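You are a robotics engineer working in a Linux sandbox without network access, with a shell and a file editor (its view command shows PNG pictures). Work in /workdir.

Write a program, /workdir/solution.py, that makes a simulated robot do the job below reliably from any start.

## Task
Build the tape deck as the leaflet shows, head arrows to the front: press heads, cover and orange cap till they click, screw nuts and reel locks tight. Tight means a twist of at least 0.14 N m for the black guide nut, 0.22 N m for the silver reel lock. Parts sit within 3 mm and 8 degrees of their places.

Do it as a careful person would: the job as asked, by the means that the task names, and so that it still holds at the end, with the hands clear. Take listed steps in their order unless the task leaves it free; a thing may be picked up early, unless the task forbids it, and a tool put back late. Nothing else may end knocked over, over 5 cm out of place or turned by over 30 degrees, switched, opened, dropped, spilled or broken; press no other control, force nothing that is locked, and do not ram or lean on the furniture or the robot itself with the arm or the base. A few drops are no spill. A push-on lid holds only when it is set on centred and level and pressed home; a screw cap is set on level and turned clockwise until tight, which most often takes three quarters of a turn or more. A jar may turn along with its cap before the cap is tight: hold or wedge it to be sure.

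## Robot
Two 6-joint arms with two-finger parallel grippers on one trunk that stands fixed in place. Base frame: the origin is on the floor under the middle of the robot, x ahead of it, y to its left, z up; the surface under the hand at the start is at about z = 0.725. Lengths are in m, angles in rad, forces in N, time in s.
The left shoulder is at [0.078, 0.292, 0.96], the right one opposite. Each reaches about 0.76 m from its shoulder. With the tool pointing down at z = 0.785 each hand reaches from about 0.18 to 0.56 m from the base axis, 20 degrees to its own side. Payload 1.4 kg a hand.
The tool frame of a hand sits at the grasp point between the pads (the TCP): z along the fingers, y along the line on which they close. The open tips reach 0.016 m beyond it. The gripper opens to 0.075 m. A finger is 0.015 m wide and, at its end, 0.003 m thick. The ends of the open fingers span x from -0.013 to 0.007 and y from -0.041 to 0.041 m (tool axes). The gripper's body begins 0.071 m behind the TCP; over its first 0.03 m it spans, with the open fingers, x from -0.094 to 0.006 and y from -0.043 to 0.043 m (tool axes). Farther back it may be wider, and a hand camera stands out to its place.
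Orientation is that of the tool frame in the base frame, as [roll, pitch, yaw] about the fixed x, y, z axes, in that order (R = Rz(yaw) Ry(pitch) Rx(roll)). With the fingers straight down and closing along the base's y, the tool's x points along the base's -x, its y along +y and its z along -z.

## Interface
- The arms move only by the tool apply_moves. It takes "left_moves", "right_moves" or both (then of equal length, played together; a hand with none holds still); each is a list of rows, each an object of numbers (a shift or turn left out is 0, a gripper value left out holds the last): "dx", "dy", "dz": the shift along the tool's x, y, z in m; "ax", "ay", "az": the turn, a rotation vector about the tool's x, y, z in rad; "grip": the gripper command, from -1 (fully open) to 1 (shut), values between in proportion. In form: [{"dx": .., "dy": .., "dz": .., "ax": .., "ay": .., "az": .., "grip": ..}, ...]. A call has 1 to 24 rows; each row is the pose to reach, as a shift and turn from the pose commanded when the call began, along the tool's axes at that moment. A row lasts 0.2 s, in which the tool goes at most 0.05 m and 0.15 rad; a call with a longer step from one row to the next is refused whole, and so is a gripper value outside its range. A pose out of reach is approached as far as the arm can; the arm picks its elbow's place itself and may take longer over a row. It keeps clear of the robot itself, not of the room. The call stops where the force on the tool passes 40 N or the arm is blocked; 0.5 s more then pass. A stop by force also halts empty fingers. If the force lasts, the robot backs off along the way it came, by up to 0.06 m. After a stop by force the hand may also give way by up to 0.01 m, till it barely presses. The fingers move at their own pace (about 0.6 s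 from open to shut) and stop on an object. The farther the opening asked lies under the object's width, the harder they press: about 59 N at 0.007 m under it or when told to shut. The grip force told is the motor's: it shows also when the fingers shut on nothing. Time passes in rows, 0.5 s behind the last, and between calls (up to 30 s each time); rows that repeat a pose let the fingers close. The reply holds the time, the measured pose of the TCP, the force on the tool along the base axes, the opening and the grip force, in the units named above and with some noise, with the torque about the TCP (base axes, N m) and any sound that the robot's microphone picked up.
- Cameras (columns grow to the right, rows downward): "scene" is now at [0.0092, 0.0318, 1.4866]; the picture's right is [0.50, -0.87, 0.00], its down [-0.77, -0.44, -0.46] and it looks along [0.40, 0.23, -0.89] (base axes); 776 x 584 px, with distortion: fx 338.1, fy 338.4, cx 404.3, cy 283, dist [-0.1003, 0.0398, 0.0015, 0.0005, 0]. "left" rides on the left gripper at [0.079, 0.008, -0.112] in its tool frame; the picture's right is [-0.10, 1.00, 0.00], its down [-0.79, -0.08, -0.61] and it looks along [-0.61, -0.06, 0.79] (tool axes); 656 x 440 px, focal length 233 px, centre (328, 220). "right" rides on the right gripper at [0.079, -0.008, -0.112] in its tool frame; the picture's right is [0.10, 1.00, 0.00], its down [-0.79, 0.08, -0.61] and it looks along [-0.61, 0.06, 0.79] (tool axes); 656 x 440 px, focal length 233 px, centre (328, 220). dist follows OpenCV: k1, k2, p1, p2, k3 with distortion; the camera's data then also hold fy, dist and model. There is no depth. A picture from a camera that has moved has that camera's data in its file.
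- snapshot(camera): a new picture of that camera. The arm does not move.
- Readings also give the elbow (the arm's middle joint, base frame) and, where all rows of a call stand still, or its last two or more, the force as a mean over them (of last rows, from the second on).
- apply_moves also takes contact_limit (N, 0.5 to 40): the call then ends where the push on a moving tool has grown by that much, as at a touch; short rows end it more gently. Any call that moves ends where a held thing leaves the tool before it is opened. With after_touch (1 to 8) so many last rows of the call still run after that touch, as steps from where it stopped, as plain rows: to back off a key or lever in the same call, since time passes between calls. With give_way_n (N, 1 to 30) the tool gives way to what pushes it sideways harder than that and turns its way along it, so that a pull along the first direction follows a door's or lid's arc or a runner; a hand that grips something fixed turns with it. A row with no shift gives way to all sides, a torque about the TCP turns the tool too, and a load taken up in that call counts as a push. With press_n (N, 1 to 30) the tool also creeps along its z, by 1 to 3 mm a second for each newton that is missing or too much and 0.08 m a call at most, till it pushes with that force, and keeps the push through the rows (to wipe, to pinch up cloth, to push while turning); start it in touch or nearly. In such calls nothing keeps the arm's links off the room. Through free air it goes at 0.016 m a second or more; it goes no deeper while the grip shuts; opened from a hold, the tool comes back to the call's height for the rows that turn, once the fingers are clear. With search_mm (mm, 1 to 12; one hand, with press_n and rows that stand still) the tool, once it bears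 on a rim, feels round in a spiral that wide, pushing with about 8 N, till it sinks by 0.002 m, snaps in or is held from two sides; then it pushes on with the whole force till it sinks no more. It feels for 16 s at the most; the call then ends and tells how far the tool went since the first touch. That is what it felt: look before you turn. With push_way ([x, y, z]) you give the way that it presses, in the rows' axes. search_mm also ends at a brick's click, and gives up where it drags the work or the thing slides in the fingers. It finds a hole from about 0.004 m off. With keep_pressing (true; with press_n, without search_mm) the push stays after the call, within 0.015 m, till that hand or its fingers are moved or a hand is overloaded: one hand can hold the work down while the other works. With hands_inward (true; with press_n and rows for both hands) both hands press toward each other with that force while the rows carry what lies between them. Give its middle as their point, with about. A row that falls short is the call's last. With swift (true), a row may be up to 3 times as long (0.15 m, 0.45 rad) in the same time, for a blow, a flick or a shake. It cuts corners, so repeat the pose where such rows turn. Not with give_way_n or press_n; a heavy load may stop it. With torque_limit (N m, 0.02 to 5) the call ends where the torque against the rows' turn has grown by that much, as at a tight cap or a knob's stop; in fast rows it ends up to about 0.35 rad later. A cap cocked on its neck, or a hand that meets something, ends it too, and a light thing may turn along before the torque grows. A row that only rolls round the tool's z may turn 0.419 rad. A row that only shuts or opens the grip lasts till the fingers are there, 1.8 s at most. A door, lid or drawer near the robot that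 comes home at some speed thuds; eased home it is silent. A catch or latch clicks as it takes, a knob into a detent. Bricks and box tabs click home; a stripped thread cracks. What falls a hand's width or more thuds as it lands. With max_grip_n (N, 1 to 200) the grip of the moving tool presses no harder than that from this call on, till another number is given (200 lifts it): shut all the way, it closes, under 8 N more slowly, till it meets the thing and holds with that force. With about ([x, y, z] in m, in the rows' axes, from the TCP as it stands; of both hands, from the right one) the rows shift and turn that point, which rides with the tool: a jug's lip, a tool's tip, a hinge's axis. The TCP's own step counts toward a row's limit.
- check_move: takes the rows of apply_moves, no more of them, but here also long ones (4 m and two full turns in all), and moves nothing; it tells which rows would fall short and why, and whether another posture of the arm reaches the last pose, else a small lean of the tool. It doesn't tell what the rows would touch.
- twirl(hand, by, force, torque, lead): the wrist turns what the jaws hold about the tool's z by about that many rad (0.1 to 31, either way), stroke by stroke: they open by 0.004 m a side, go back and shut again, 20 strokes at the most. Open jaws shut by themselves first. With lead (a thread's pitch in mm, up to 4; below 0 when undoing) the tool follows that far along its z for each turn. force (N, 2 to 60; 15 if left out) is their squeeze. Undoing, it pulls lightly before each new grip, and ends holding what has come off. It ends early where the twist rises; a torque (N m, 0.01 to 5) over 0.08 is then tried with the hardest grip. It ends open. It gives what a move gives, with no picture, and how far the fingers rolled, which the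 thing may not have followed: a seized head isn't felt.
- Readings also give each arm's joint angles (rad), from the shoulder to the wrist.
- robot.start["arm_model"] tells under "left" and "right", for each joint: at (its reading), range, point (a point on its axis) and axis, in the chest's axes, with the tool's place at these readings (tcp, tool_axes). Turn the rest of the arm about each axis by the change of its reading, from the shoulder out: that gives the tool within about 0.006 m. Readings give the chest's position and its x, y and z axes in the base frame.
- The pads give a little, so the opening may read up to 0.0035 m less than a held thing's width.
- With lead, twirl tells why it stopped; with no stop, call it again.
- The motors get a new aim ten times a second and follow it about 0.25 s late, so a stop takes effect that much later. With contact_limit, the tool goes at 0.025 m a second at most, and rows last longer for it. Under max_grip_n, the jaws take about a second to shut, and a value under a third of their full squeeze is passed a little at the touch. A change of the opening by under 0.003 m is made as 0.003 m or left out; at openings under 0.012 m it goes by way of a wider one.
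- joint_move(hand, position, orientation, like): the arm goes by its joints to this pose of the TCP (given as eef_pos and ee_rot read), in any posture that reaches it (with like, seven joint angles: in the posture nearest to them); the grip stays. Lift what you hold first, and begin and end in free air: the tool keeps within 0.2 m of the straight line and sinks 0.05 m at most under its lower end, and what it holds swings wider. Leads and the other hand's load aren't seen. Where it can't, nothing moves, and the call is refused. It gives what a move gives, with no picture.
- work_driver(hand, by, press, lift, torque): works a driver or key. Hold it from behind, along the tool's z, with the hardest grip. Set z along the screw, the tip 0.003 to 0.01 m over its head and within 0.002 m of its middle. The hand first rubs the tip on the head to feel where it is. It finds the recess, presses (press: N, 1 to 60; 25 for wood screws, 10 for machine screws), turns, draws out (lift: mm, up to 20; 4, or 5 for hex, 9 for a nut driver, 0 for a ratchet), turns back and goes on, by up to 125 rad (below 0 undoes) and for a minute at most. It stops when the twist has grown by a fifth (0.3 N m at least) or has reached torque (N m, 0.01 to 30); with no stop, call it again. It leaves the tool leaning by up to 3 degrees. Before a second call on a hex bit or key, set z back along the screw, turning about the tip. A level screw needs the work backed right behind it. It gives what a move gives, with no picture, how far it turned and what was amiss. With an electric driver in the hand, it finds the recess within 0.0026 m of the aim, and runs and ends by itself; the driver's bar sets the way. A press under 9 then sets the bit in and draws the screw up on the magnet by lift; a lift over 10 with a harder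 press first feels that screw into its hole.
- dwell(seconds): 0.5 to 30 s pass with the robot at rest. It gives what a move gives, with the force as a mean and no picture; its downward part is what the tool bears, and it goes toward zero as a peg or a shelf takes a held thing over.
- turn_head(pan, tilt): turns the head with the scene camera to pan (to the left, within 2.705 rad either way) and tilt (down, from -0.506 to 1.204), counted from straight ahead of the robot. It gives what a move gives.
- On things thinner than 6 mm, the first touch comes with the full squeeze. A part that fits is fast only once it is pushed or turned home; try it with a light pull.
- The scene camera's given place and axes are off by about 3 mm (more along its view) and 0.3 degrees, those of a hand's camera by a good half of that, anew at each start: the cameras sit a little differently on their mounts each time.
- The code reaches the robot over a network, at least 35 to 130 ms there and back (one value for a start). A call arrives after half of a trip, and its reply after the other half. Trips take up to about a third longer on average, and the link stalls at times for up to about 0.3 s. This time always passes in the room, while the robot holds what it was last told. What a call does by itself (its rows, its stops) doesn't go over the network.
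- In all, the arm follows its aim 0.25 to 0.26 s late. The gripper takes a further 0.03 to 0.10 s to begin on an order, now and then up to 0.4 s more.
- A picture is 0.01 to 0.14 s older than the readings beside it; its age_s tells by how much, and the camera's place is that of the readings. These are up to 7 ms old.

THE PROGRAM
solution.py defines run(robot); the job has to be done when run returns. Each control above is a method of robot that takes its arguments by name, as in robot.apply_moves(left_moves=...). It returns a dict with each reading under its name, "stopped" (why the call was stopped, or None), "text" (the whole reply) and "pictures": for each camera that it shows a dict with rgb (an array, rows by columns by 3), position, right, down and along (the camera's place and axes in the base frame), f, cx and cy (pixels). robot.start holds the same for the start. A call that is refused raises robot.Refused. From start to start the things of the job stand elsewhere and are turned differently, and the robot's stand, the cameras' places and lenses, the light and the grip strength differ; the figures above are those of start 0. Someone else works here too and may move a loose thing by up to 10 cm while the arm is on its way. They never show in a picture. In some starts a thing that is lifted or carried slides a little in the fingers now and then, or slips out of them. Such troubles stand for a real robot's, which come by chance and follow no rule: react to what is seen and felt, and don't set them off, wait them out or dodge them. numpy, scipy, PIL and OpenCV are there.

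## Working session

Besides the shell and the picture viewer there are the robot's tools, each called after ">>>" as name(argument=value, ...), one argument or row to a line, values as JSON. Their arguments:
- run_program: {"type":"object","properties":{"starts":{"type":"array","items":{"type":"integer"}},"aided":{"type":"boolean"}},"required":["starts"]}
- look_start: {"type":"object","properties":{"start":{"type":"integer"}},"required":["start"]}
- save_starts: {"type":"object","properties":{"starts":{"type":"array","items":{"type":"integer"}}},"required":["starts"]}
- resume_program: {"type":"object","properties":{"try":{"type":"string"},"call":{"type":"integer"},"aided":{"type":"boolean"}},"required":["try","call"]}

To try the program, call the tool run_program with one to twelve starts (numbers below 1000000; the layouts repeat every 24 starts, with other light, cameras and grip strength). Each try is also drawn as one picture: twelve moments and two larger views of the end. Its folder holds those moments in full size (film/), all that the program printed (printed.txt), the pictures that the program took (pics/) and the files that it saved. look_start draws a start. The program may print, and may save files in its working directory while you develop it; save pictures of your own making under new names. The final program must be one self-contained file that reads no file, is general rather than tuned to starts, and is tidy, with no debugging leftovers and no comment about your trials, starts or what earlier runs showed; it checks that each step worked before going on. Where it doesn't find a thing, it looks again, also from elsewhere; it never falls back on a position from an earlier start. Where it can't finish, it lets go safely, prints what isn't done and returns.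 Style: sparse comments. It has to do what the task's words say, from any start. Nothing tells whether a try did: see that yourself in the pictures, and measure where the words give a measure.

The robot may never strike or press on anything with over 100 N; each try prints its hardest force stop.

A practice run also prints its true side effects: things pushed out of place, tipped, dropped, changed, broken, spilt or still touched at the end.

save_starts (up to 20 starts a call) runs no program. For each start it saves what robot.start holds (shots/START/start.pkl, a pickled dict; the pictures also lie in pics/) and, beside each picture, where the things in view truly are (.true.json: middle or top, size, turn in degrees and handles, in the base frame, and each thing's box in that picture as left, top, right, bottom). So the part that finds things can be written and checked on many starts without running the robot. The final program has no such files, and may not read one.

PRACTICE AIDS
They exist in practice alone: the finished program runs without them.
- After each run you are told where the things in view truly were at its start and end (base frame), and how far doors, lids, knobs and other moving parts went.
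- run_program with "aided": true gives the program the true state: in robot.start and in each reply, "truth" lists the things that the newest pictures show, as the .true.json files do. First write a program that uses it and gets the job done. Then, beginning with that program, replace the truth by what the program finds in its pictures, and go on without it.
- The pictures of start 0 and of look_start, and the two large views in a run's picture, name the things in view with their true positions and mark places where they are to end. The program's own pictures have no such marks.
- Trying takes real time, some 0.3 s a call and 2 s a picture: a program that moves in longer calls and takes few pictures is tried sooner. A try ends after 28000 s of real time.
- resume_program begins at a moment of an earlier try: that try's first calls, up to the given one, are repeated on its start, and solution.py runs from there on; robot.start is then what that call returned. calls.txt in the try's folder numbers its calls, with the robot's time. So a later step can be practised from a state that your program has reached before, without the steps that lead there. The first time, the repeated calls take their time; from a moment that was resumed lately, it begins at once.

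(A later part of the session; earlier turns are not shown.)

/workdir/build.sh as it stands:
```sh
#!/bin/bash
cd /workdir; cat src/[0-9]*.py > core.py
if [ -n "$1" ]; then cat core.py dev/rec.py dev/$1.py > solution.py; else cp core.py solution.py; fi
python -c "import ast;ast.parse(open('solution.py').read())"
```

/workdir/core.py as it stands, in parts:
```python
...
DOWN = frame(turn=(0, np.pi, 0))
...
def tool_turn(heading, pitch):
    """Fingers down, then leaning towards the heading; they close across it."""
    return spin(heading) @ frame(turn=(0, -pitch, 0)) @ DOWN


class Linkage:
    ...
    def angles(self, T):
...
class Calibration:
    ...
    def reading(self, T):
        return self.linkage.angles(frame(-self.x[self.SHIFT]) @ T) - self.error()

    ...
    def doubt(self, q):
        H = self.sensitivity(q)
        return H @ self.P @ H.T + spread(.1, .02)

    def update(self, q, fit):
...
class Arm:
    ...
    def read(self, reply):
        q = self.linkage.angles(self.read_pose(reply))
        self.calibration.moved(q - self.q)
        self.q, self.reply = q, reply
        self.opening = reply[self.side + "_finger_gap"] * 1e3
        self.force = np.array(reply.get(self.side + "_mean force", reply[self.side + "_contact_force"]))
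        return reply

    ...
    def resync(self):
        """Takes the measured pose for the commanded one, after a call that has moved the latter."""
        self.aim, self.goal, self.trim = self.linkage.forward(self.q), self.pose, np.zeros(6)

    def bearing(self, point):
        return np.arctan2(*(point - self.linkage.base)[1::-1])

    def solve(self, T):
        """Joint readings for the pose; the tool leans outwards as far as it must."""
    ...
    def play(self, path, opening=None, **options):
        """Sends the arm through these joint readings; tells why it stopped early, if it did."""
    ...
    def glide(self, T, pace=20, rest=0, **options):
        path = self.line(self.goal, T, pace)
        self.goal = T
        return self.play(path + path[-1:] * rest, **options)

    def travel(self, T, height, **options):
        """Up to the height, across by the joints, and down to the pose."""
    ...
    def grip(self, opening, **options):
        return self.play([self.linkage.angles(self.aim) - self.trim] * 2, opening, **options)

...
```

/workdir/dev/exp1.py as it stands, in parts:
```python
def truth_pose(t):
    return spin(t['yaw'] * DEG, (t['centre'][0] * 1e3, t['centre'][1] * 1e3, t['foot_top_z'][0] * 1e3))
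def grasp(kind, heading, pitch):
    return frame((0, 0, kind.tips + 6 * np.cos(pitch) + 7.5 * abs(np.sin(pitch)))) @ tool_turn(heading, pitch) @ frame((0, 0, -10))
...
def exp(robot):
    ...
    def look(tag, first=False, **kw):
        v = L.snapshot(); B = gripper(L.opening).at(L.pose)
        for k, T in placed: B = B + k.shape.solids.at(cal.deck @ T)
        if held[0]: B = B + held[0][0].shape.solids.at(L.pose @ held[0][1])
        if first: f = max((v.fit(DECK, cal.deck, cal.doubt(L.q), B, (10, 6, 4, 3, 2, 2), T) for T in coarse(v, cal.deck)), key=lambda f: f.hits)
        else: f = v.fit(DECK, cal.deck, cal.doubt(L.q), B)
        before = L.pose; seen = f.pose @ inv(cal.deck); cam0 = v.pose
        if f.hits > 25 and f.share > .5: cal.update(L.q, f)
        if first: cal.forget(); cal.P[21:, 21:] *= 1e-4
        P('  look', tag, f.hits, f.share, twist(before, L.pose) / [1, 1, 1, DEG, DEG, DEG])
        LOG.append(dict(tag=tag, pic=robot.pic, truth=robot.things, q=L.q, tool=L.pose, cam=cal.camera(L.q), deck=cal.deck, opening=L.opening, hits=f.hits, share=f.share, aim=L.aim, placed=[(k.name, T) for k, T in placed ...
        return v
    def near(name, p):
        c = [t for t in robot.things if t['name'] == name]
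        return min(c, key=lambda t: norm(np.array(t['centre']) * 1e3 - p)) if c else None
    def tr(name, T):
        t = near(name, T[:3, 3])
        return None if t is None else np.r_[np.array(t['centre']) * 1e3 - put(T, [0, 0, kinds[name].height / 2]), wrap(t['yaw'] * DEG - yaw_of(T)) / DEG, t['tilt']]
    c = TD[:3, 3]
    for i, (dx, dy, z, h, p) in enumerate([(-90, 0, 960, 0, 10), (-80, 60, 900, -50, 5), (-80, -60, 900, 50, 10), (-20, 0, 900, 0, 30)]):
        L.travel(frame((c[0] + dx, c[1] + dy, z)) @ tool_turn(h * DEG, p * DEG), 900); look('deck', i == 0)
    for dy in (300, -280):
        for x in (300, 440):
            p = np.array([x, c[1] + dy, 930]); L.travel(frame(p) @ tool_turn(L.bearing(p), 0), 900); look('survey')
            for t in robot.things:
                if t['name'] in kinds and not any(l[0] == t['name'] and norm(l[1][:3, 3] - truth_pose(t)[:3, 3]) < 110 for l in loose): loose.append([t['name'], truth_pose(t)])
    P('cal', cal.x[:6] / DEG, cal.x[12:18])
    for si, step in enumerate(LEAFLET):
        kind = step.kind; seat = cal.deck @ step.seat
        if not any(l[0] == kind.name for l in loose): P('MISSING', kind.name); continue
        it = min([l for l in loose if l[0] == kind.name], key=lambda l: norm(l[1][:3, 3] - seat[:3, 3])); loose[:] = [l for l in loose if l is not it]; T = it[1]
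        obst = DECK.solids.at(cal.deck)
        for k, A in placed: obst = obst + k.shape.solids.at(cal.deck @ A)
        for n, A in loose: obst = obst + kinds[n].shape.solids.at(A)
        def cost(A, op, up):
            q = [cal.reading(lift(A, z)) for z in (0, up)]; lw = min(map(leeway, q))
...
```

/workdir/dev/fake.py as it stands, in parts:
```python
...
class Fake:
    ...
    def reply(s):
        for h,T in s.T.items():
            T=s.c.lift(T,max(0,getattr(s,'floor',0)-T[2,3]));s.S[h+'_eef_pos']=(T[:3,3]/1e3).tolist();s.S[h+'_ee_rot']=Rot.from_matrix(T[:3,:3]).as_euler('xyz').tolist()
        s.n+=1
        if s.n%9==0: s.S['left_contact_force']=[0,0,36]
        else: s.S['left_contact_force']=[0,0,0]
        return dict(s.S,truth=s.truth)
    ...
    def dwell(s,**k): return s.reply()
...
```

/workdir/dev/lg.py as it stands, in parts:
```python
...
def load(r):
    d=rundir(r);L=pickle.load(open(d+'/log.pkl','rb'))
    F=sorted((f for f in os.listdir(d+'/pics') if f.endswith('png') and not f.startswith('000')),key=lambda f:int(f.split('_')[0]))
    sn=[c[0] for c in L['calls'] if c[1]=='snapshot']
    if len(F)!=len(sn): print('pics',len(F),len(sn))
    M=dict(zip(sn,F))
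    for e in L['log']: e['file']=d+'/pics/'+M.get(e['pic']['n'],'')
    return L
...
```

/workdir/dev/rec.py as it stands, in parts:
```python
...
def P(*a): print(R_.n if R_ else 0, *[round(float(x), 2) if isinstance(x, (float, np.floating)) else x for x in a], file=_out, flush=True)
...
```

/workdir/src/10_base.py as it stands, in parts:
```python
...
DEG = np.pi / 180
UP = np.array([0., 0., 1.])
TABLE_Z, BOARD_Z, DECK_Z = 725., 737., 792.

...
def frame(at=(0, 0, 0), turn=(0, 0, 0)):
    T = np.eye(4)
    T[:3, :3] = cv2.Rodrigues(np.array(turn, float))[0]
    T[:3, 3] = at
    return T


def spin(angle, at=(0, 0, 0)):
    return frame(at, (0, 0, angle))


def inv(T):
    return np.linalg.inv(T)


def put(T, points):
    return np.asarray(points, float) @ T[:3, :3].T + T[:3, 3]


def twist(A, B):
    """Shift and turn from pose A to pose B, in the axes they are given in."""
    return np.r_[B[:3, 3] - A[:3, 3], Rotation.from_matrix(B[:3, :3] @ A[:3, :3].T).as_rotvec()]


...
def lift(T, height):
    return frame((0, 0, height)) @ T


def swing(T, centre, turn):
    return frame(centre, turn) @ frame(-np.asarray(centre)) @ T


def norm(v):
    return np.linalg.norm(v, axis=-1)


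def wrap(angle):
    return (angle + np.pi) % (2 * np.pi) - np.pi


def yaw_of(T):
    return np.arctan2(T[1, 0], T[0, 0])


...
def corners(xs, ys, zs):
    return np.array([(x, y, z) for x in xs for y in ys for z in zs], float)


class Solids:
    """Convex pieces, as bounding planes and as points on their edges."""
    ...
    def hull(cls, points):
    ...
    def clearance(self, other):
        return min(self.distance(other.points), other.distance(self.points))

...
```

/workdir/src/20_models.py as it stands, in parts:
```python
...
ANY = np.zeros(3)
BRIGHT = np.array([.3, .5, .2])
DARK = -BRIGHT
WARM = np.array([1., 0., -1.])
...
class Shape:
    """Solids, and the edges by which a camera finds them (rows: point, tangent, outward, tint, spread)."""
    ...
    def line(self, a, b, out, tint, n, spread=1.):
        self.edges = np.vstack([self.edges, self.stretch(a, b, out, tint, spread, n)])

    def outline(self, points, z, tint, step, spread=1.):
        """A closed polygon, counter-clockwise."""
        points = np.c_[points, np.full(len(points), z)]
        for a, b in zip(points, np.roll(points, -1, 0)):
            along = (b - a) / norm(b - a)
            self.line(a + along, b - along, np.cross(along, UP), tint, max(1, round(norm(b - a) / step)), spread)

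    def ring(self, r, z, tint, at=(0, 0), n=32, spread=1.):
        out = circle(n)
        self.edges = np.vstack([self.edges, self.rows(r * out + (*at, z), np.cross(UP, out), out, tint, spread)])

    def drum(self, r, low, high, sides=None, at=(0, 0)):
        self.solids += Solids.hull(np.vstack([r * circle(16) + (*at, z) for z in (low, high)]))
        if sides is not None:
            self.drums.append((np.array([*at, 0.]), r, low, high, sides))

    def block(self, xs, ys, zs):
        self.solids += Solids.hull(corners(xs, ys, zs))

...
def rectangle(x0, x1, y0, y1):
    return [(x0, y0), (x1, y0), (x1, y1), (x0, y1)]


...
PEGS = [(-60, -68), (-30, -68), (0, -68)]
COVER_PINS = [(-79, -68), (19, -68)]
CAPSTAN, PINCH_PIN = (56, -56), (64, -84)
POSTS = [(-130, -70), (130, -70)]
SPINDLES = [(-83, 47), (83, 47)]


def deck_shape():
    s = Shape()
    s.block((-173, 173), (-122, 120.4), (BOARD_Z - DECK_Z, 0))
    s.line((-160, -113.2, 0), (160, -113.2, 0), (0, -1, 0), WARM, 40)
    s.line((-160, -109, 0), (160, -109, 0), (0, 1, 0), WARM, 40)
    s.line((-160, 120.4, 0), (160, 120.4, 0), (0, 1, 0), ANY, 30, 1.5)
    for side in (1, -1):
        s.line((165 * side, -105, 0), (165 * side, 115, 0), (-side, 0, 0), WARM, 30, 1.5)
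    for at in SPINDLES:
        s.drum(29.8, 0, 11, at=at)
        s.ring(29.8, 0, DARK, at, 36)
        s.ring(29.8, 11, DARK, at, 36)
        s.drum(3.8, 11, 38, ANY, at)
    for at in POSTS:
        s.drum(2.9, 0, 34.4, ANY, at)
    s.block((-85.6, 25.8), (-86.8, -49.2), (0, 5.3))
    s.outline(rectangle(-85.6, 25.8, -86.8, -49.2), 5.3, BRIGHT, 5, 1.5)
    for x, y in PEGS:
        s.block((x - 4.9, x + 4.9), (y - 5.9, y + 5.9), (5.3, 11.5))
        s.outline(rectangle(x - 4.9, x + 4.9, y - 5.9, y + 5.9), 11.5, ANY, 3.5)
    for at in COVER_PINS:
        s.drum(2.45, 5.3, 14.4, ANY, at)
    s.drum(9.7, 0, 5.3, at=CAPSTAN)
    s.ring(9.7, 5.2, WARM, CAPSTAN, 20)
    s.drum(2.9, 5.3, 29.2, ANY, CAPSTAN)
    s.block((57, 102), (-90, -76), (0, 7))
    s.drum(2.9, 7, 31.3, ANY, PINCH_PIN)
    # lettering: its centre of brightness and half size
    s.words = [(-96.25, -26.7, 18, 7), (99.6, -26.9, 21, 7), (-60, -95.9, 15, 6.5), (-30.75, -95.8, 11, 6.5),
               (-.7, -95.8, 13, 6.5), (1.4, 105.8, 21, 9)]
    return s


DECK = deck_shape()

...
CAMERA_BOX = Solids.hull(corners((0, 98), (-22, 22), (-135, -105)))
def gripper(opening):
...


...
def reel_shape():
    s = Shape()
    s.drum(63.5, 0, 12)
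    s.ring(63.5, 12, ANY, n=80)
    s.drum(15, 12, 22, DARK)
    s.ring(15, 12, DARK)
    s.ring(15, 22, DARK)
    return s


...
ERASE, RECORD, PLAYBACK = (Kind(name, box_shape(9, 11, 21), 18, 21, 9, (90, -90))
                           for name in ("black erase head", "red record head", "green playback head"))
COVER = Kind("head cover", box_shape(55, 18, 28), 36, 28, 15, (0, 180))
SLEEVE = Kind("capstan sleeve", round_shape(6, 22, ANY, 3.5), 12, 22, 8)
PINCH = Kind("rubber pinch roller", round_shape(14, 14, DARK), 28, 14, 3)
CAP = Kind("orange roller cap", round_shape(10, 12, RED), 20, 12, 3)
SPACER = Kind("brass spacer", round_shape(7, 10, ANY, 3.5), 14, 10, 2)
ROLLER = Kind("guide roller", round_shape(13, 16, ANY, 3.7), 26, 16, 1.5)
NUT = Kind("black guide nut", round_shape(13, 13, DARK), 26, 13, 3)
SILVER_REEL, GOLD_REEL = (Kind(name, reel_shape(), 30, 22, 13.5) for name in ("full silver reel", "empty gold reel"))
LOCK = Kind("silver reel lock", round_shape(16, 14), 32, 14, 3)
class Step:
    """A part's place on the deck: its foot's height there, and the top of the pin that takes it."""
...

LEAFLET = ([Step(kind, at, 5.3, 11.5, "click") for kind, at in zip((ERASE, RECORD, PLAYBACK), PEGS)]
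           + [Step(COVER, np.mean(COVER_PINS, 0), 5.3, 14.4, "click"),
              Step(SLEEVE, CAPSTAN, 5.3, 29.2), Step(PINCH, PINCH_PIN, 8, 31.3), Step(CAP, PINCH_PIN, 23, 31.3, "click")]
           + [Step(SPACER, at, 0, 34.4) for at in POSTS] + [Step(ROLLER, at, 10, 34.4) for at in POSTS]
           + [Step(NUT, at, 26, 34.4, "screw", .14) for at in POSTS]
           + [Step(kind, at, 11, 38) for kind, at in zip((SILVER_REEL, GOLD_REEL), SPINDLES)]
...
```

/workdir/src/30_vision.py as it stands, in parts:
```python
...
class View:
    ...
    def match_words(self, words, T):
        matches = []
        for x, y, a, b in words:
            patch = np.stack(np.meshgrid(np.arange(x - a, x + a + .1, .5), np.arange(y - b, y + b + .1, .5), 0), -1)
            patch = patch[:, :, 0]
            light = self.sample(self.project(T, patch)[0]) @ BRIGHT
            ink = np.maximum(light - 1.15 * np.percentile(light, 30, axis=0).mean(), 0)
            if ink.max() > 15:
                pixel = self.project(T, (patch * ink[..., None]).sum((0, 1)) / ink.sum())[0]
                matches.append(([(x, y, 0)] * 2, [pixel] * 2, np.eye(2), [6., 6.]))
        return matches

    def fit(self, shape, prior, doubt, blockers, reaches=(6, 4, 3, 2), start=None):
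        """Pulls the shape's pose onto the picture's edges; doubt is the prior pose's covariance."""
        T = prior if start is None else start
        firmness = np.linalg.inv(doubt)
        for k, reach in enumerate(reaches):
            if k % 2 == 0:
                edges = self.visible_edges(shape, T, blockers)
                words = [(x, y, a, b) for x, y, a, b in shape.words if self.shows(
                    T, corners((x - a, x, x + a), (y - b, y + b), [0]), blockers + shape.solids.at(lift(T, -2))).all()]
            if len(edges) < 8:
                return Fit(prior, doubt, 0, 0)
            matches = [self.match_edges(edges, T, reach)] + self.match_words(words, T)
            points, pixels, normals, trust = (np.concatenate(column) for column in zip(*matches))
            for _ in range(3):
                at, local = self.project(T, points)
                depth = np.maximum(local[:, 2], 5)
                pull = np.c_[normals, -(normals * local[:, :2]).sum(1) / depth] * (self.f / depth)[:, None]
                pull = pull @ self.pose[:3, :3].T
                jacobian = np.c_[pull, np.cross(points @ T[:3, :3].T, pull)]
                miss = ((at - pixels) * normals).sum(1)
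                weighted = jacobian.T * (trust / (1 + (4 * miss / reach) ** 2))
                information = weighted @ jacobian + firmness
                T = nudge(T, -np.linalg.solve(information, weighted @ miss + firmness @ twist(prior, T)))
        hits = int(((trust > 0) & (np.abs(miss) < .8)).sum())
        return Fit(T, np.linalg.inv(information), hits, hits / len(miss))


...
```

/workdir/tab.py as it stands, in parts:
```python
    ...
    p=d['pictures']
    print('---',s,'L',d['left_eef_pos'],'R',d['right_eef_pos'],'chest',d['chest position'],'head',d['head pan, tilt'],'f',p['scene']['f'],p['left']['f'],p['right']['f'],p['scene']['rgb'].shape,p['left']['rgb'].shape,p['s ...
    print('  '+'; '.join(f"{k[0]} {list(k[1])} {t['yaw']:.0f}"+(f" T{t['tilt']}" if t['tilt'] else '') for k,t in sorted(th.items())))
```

View /workdir/v/a.png

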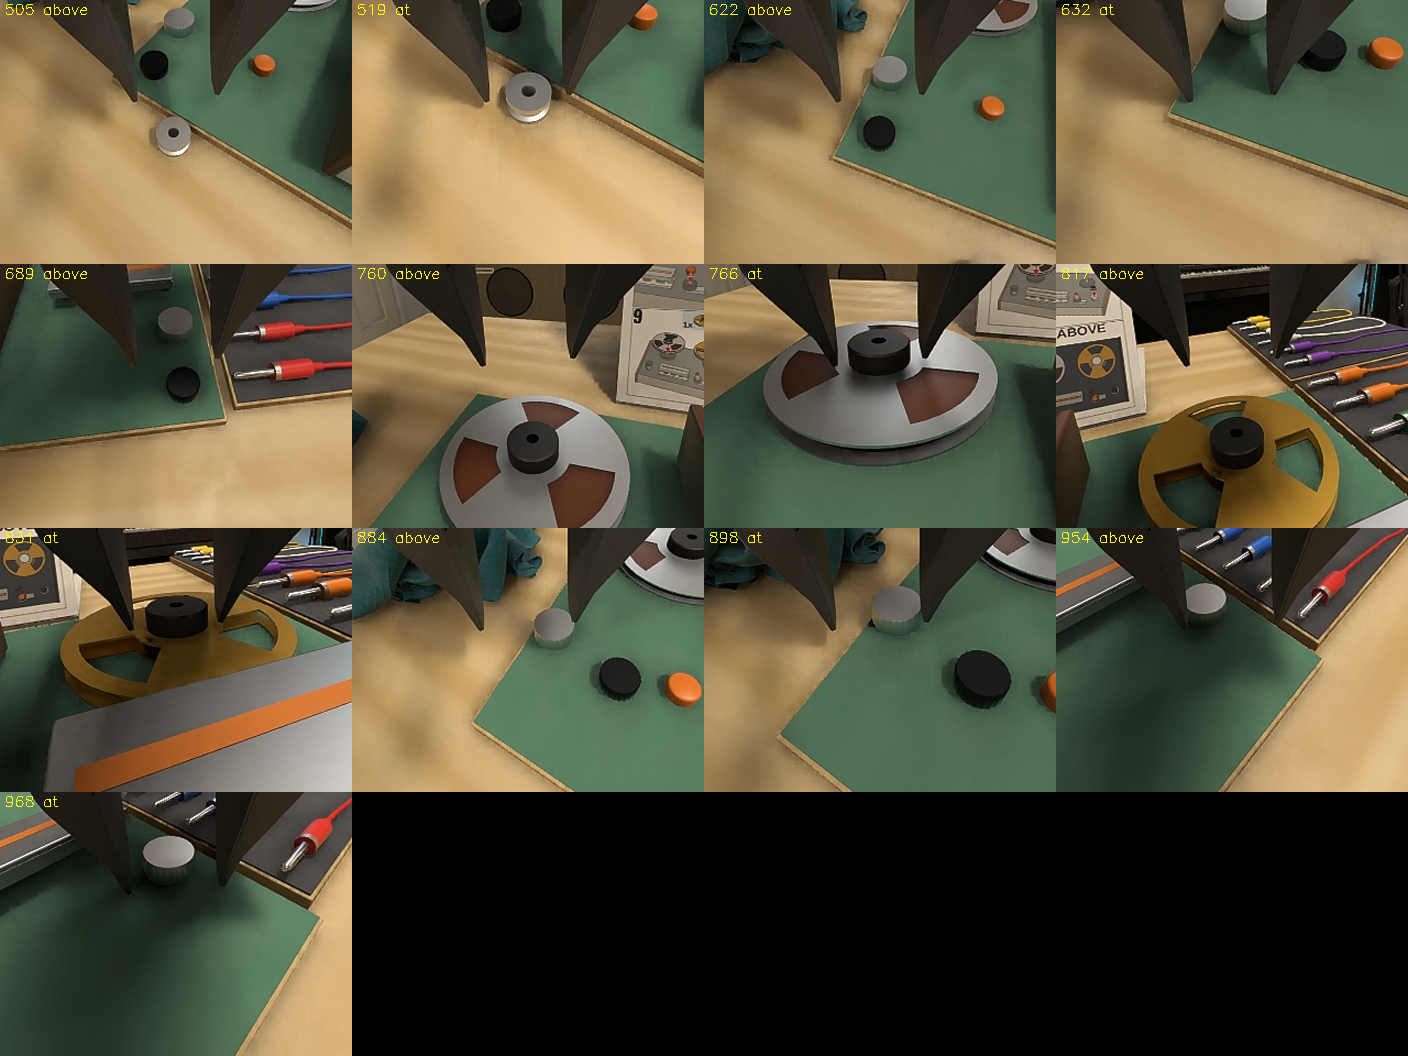

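```bash
cd /workdir; python - <<'E'
import re,pickle
s=open('src/10_base.py').read().replace("725., 737., 792.","725., 737., 787.");open('src/10_base.py','w').write(s)
s=open('src/20_models.py').read()
a=s.index("def deck_shape");b=s.index("DECK = deck_shape()")
s=s[:a]+'''def deck_shape():
    s = Shape()
    s.block((-173, 173), (-122, 120.4), (BOARD_Z - DECK_Z, PAINT))
    s.line((-160, -113.2, PAINT), (160, -113.2, PAINT), (0, -1, 0), WARM, 40)
    s.line((-160, -109, PAINT), (160, -109, PAINT), (0, 1, 0), WARM, 40)
    s.line((-160, 120.4, PAINT), (160, 120.4, PAINT), (0, 1, 0), ANY, 30, 1.5)
    for side in (1, -1):
        s.line((165 * side, -105, PAINT), (165 * side, 115, PAINT), (-side, 0, 0), WARM, 30, 1.5)
    for at in SPINDLES:
        s.drum(29.8, 0, 11.7, at=at)
        s.ring(29.8, PAINT, DARK, at, 36)
        s.ring(29.8, 11.7, DARK, at, 36)
        s.drum(3.8, 12, 44, ANY, at)
    for at in POSTS:
        s.drum(2.9, 0, 35, ANY, at)
    s.block((-85.6, 25.8), (-86.8, -49.2), (0, 6))
    s.outline(rectangle(-85.6, 25.8, -86.8, -49.2), 6, BRIGHT, 5, 1.5)
    for x, y in PEGS:
        s.block((x - 4.9, x + 4.9), (y - 5.9, y + 5.9), (6, 12.2))
        s.outline(rectangle(x - 4.9, x + 4.9, y - 5.9, y + 5.9), 12.2, ANY, 3.5)
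    for at in COVER_PINS:
        s.drum(2.45, 6, 15, ANY, at)
    s.drum(9.7, 0, 6, at=CAPSTAN)
    s.ring(9.7, 5.9, WARM, CAPSTAN, 20)
    s.drum(2.9, 6, 30, ANY, CAPSTAN)
    s.block((57, 102), (-90, -76), (0, 7))
    s.drum(2.9, 7, 32, ANY, PINCH_PIN)
    # lettering: its centre of brightness and half size
    s.words = [(-96.25, -26.7, 18, 7), (99.6, -26.9, 21, 7), (-60, -95.9, 15, 6.5), (-30.75, -95.8, 11, 6.5),
               (-.7, -95.8, 13, 6.5), (1.4, 105.8, 21, 9)]
    return s


'''+s[b:]
s=s.replace("SPINDLES = [(-83, 47), (83, 47)]","SPINDLES = [(-83, 47), (83, 47)]\nPAINT = .7")
a=s.index("LEAFLET = ")
s=s[:a]+'''LEAFLET = ([Step(kind, at, 6, 12, "click") for kind, at in zip((ERASE, RECORD, PLAYBACK), PEGS)]
           + [Step(COVER, np.mean(COVER_PINS, 0), 6, 15, "click"),
              Step(SLEEVE, CAPSTAN, 6, 30), Step(PINCH, PINCH_PIN, 8, 32), Step(CAP, PINCH_PIN, 23, 32, "click")]
           + [Step(SPACER, at, 0, 35) for at in POSTS] + [Step(ROLLER, at, 10, 35) for at in POSTS]
           + [Step(NUT, at, 26, 35, "screw", .14) for at in POSTS]
           + [Step(kind, at, 12, 44) for kind, at in zip((SILVER_REEL, GOLD_REEL), SPINDLES)]
           + [Step(LOCK, at, 34, 44, "screw", .22) for at in SPINDLES])

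'''
s=s.replace("s.drum(15, 12, 22, DARK)\n    s.ring(15, 12, DARK)\n    s.ring(15, 22, DARK)","s.drum(18, 10, 22, DARK)\n    s.ring(18, 10, DARK)\n    s.ring(18, 22, DARK)").replace("s.drum(63.5, 0, 12)\n    s.ring(63.5, 12,","s.drum(63.5, 0, 10)\n    s.ring(63.5, 10,").replace("reel_shape(), 30, 22, 13.5","reel_shape(), 36, 22, 12.5")
open('src/20_models.py','w').write(s)
s=open('src/30_vision.py').read()
s=s.replace("np.arange(y - b, y + b + .1, .5), 0), -1)","np.arange(y - b, y + b + .1, .5), PAINT), -1)").replace("[(x, y, 0)] * 2","[(x, y, PAINT)] * 2").replace("(y - b, y + b), [0])","(y - b, y + b), [PAINT])").replace("lift(T, -2)","lift(T, -3)")
open('src/30_vision.py','w').write(s)
for k in (7,12,4,9,19,0,1,10,13,17): print(k,pickle.load(open(f'shots/{k}/start.pkl','rb'))['left_eef_pos'],end=';')
E
python - <<'E'
s=open('/workdir/dev/exp1.py').read()
head=s[:s.index("    for si, step in enumerate(LEAFLET):")]
import pickle
tab={k:pickle.load(open(f'/workdir/shots/{k}/start.pkl','rb'))['left_eef_pos']+pickle.load(open(f'/workdir/shots/{k}/start.pkl','rb'))['right_eef_pos'] for k in range(24)}
open('/workdir/dev/rec.py','a').write(f"_TAB={tab}\ndef layout(robot): return min(_TAB,key=lambda k:norm(np.array(_TAB[k])-np.r_[robot.start['left_eef_pos'],robot.start['right_eef_pos']]))\n")
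head=head.replace("if f.hits > 25 and f.share > .5: cal.update(L.q, f)","dd = twist(cal.deck, f.pose); mh = dd @ np.linalg.solve(cal.doubt(L.q), dd)\n        if f.hits > 40 and f.share > .6 and (mh < 40 or first): cal.update(L.q, f)").replace("f.hits, f.share, twist","f.hits, f.share, mh, twist")
head=head.replace("""    for i, (dx, dy, z, h, p) in enumerate([(-90, 0, 960, 0, 10), (-80, 60, 900, -50, 5), (-80, -60, 900, 50, 10), (-20, 0, 900, 0, 30)]):""","""    lay = layout(robot); P('layout', lay)
    if lay == 19: return dynamics(robot, L)
    for i, (dx, dy, z, h, p) in enumerate([(-90, 0, 960, 0, 10), (-80, 60, 900, -50, 5), (-80, -60, 900, 50, 10)]):""")
head=head.replace("""    for dy in (300, -280):
        for x in (300, 440):""","""    for dy, x in ((250, 430), (-220, 430)):
        if 1:""").replace("look('survey')\n            for t","look('survey')\n            for t")
body='''
    for n, p in (('head cover', (511, c[1] - 268, 737)), ('orange roller cap', (453, c[1] + 240, 737))):
        if not any(l[0] == n for l in loose): loose.append([n, spin(-np.pi / 2, p)])
    board = Solids.hull(corners((360, 690), (c[1] - 365, c[1] + 365), (700, 737)))
    def settle(T, within=.7, tries=2):
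        L.goal = T
        for _ in range(tries):
            if norm(twist(L.pose, T)[:3]) < within: break
            L.trim = np.clip(L.linkage.angles(L.aim) - L.q, -.03, .03); q = L.solve(T); L.play([(q + L.q) / 2, q, q])
    def u(e): return e / [1, 1, 1, DEG, DEG, DEG]
    def snd(): return [l for l in L.reply['text'].split('\\n') if not l.startswith(('left_', 'right_', 'chest', 'head pan', 'clock'))]
    for si in {7: [0, 2, 3], 12: [4, 5, 6], 4: [7, 9, 11], 9: [13, 15], 0: [8, 10, 12], 1: [14, 16], 10: [0, 1, 2, 3]}[lay]:
        step = LEAFLET[si]; kind = step.kind; seat = cal.deck @ step.seat
        it = min([l for l in loose if l[0] == kind.name], key=lambda l: norm(l[1][:3, 3] - seat[:3, 3])); loose[:] = [l for l in loose if l is not it]; T = it[1]
        obst = DECK.solids.at(cal.deck) + board
        for k, A in placed: obst = obst + k.shape.solids.at(cal.deck @ A)
        for n, A in loose: obst = obst + kinds[n].shape.solids.at(A)
        def cost(A, op, up):
            q = [cal.reading(lift(A, z)) for z in (0, up)]; lw = min(map(leeway, q))
            if lw < .08: return 1e9
            cl = (gripper(op) + CAMERA_BOX).at(A).clearance(obst)
            return 1e9 if cl < .5 else 30 / cl + 3 / lw + 4 * abs(q[0][5]) + 10 * abs(q[0][4])
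        best = (1e8, None)
        for pitch in np.arange(20 if kind is LOCK else 0, 46, 5) * DEG:
            if kind.turns:
                for h in (kind.turns if kind is COVER else (0, 90, 180, -90)):
                    G = grasp(kind, h * DEG, pitch); cc = cost(T @ G, kind.width + 16, 10) + cost(seat @ G, kind.width + 5, step.pin + 6) + pitch / DEG + (50 if h not in kind.turns else 0)
                    if cc < best[0]: best = (cc, T @ G, seat @ G, pitch)
            else:
                def side(A, op, up): return min(((cost(A @ G, op, up), A @ G) for G in (grasp(kind, L.bearing(A[:3, 3]) - yaw_of(A) + h * DEG, pitch) for h in range(-105, 106, 15))), key=lambda x: x[0])
                a, b = side(T, kind.width + 16, 10), side(seat, kind.width + 6, step.pin + 6); cc = a[0] + b[0] + pitch / DEG
                if cc < best[0]: best = (cc, a[1], b[1], pitch)
        if best[1] is None: P('NO PLAN', kind.name); continue
        _, A, B, pitch = best
        P('==', si, kind.name, 'cost', best[0], 'pitch', pitch / DEG, cal.reading(A) / DEG, cal.reading(B) / DEG)
        for att in range(4):
            L.travel(lift(A, 40), 880, opening=kind.width + 18); look('above', kind=kind.name)
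            t = near(kind.name, T[:3, 3])
            if t: T2 = truth_pose(t); P('  moved', twist(T, T2)); A = (T2 @ inv(T) if kind.turns else frame(T2[:3, 3] - T[:3, 3])) @ A; T = T2
            L.trim = np.clip(L.linkage.angles(L.aim) - L.q, -.02, .02); L.glide(A, 10, rest=1); settle(A, 1.2, 1); P('  at', u(twist(A, L.pose)), L.force); look('at', kind=kind.name)
            t = near(kind.name, T[:3, 3])
            if t is None or norm(truth_pose(t)[:3, 3] - T[:3, 3]) < 4: break
        L.grip(0); P('  gripped', L.opening, L.reply['left_gripper_force']); G = inv(L.pose) @ T; G[1, 3] -= put(G, [0, 0, kind.tips + 6])[1]; held[0] = (kind, G)
        look('gripped', kind=kind.name); P('  truth', tr(kind.name, L.pose @ G))
        H = lift(B, step.pin + 12); st = L.travel(H, 885); look('hover', kind=kind.name, step=si)
        e = tr(kind.name, L.pose @ G); P('  truth-model', e)
        if st or e is None or norm(e[:3]) > 15: P('LOST'); L.grip(60); held[0] = None; continue
        B = frame(-e[:3] - (put(B @ G, [0, 0, 0]) - seat[:3, 3])) @ B
        L.trim = np.clip(L.linkage.angles(L.aim) - L.q, -.02, .02); L.glide(lift(B, step.pin + 3), 3, rest=1); look('hover', kind=kind.name, step=si); P('  truth-seat', tr(kind.name, seat), u(twist(B, L.pose)))
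        settle(lift(B, step.pin + 2)); P('  start', u(twist(B, L.pose)))
        w = L.aim[:3, :3].T @ -UP; t0 = L.reply['clock']
        L.play([L.linkage.angles(L.aim) - L.trim] * 10, press_n=22 if step.fixing == 'click' else 6, search_mm=5, push_way=w.tolist()); P('  SEARCH', L.reply['clock'] - t0, snd(), u(twist(B, L.pose)), L.force); L.resync()
        look('searched', kind=kind.name, step=si); P('  truth-seat', tr(kind.name, seat))
        for k in range(3):
            if L.force[2] < 4: break
            L.glide(lift(L.goal, min(30, (L.force[2] - 2) / .55)), 10, rest=2); P('  relax', u(twist(B, L.pose)), L.force); L.resync()
        if step.fixing == 'screw':
            look('relaxed', kind=kind.name, step=si); e = tr(kind.name, seat); P('  truth-seat', e)
            axis = seat[:3, 3]; z = e[2]; half = (55 if pitch == 0 else 40) * DEG
            def at(h, z): return lift(spin(L.bearing(axis) + h, axis), z) @ grasp(kind, 0, pitch)
            h0 = wrap(yaw_of(B @ DOWN) - L.bearing(axis))
            for k in range(14):
                n = int((h0 + half) / .125) + 1; path = [L.solve(at(h, z - 5)) for h in np.linspace(h0, -half, n + 1)]
                st = L.play(path + path[-1:] * 2, torque_limit=step.torque + .1); M = L.reply['left_ft_torque']; e2 = twist(at(-half, z), L.pose)
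                look('stroke', kind=kind.name, step=si); e = tr(kind.name, seat); P('  STROKE', k, st, M, L.force, u(e2), 'truth', e, snd()); z = e[2]
                if st:
                    for j in range(4):
                        L.play([L.solve(swing(L.goal, axis, -UP * (j + 1) * 3 * DEG))] * 3); P('   more', L.reply['left_ft_torque'], u(twist(L.goal, L.pose)), L.force, snd())
                    look('stroke', kind=kind.name, step=si); P('   truth', tr(kind.name, seat)); break
                L.trim = np.zeros(6); L.play([L.solve(at(-half, z))] * 2, kind.width + 12)
                path = [L.solve(at(h, z)) for h in np.linspace(-half, half, 8)]; L.play(path + path[-1:]); P('   back', u(twist(at(half, z), L.pose))); L.goal = at(half, z); L.grip(0); h0 = half
            L.resync()
        L.grip(L.opening + 8); held[0] = None; placed.append((kind, step.seat)); L.resync()
        L.glide(lift(L.goal, 45), 15, rest=1); look('after', kind=kind.name, step=si); P('  FINAL', kind.name, tr(kind.name, seat))
    L.travel(frame((400, 300, 950)) @ tool_turn(0, .2), 900); look('end')
def dynamics(robot, L):
    A = frame((440, 300, 890)) @ tool_turn(0, 0); L.travel(A, 900); rng = np.random.default_rng(0)
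    def rep(t, T): P(t, twist(T, L.pose)[:3], (L.linkage.angles(L.aim) - L.q) / DEG, np.array(L.reply['left_contact_force']))
    def wait(T, n=3):
        for _ in range(n): L.read(robot.dwell(seconds=.5)); rep('    wait', T)
    rep('arrive', A); wait(A)
    for d in [(0, 0, -2), (2, 0, 0), (-1, 0, 0), (0, 0, 3), (0, 1.5, 0), (-3, -3, 0)]:
        A = frame(d) @ A; L.glide(A); rep(f'step{d}', A); wait(A, 2)
    for rest in (1, 3):
        for d in [(0, 0, -2), (2, 0, 0), (-1, 0, 0), (0, 0, 3), (0, 1.5, 0), (-3, -3, 0)]:
            A = frame(d) @ A; L.glide(A, rest=rest); rep(f'step{d} rest{rest}', A); wait(A, 1)
    for pace in (1, 3, 8):
        L.glide(lift(A, 24), 10); rep('up', L.goal)
        for k in range(4): L.glide(lift(L.goal, -8), pace * 1.01); rep(f'down pace {pace}', L.goal)
    for amp in (2, 4):
        for k in range(5):
            A = frame(np.r_[rng.normal(0, 1.5, 3)]) @ A; q = L.solve(A)
            L.play([q + s * amp * .2 * DEG * np.array([.5, .6, -1, 1, 1, 1]) for s in (1, -1, .8, -.6, .4, -.2, 0, 0)]); L.goal = A; rep(f'dither {amp}', A)
'''
open('/workdir/dev/exp2.py','w').write(head+body)
E
./build.sh exp2; for k in 4 19 9; do python dev/fake.py $k; grep -E "==|NO|MISS|Trace|Error" /tmp/f/out.txt; done
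```

```text
7 [0.2296, 0.4999, 0.975];12 [0.3162, 0.2362, 0.975];4 [0.3073, 0.2484, 1.0272];9 [0.2066, 0.5149, 0.9746];19 [0.2391, 0.4929, 0.9743];0 [0.2747, 0.1912, 1.0336];1 [0.3115, 0.238, 0.9749];10 [0.3252, 0.2249, 1.0121];13 [0.2288, 0.5001, 0.9747];17 [0.232, 0.4999, 0.9756];15 NO PLAN brass spacer
15 == 9 guide roller cost 17.56 pitch 0.0 [ 42.11  44.35  10.57 -54.91  -0.    -0.  ] [ 21.54  47.48 -14.35 -33.13  -0.    -0.  ]
24 == 11 black guide nut cost 28.92 pitch 5.0 [ 45.25  65.34 -35.38 -34.96   0.     0.  ] [ 21.54  40.85  -7.66 -38.19  -0.    -0.  ]
14 == 13 full silver reel cost 51.36 pitch 35.0 [ 27.85  68.6  -39.36 -64.24   0.     0.  ] [ 11.71  36.85   5.39 -77.24  -0.    -0.  ]
23 == 15 silver reel lock cost 40.4 pitch 20.0 [ 40.89  58.83 -22.16 -56.67   0.     0.  ] [ 11.71  48.2  -22.19 -46.01  -0.    -0.  ]
```

```bash
cd /workdir; sed -i 's/ 4: \[7, 9, 11\]/ 13: [7, 9, 11]/' dev/exp2.py; ./build.sh exp2; for k in 13 0 1 10 12; do python dev/fake.py $k; grep -E "NO|MISS|Trace|Error" /tmp/f/out.txt; done
```

```text
(no output)
```

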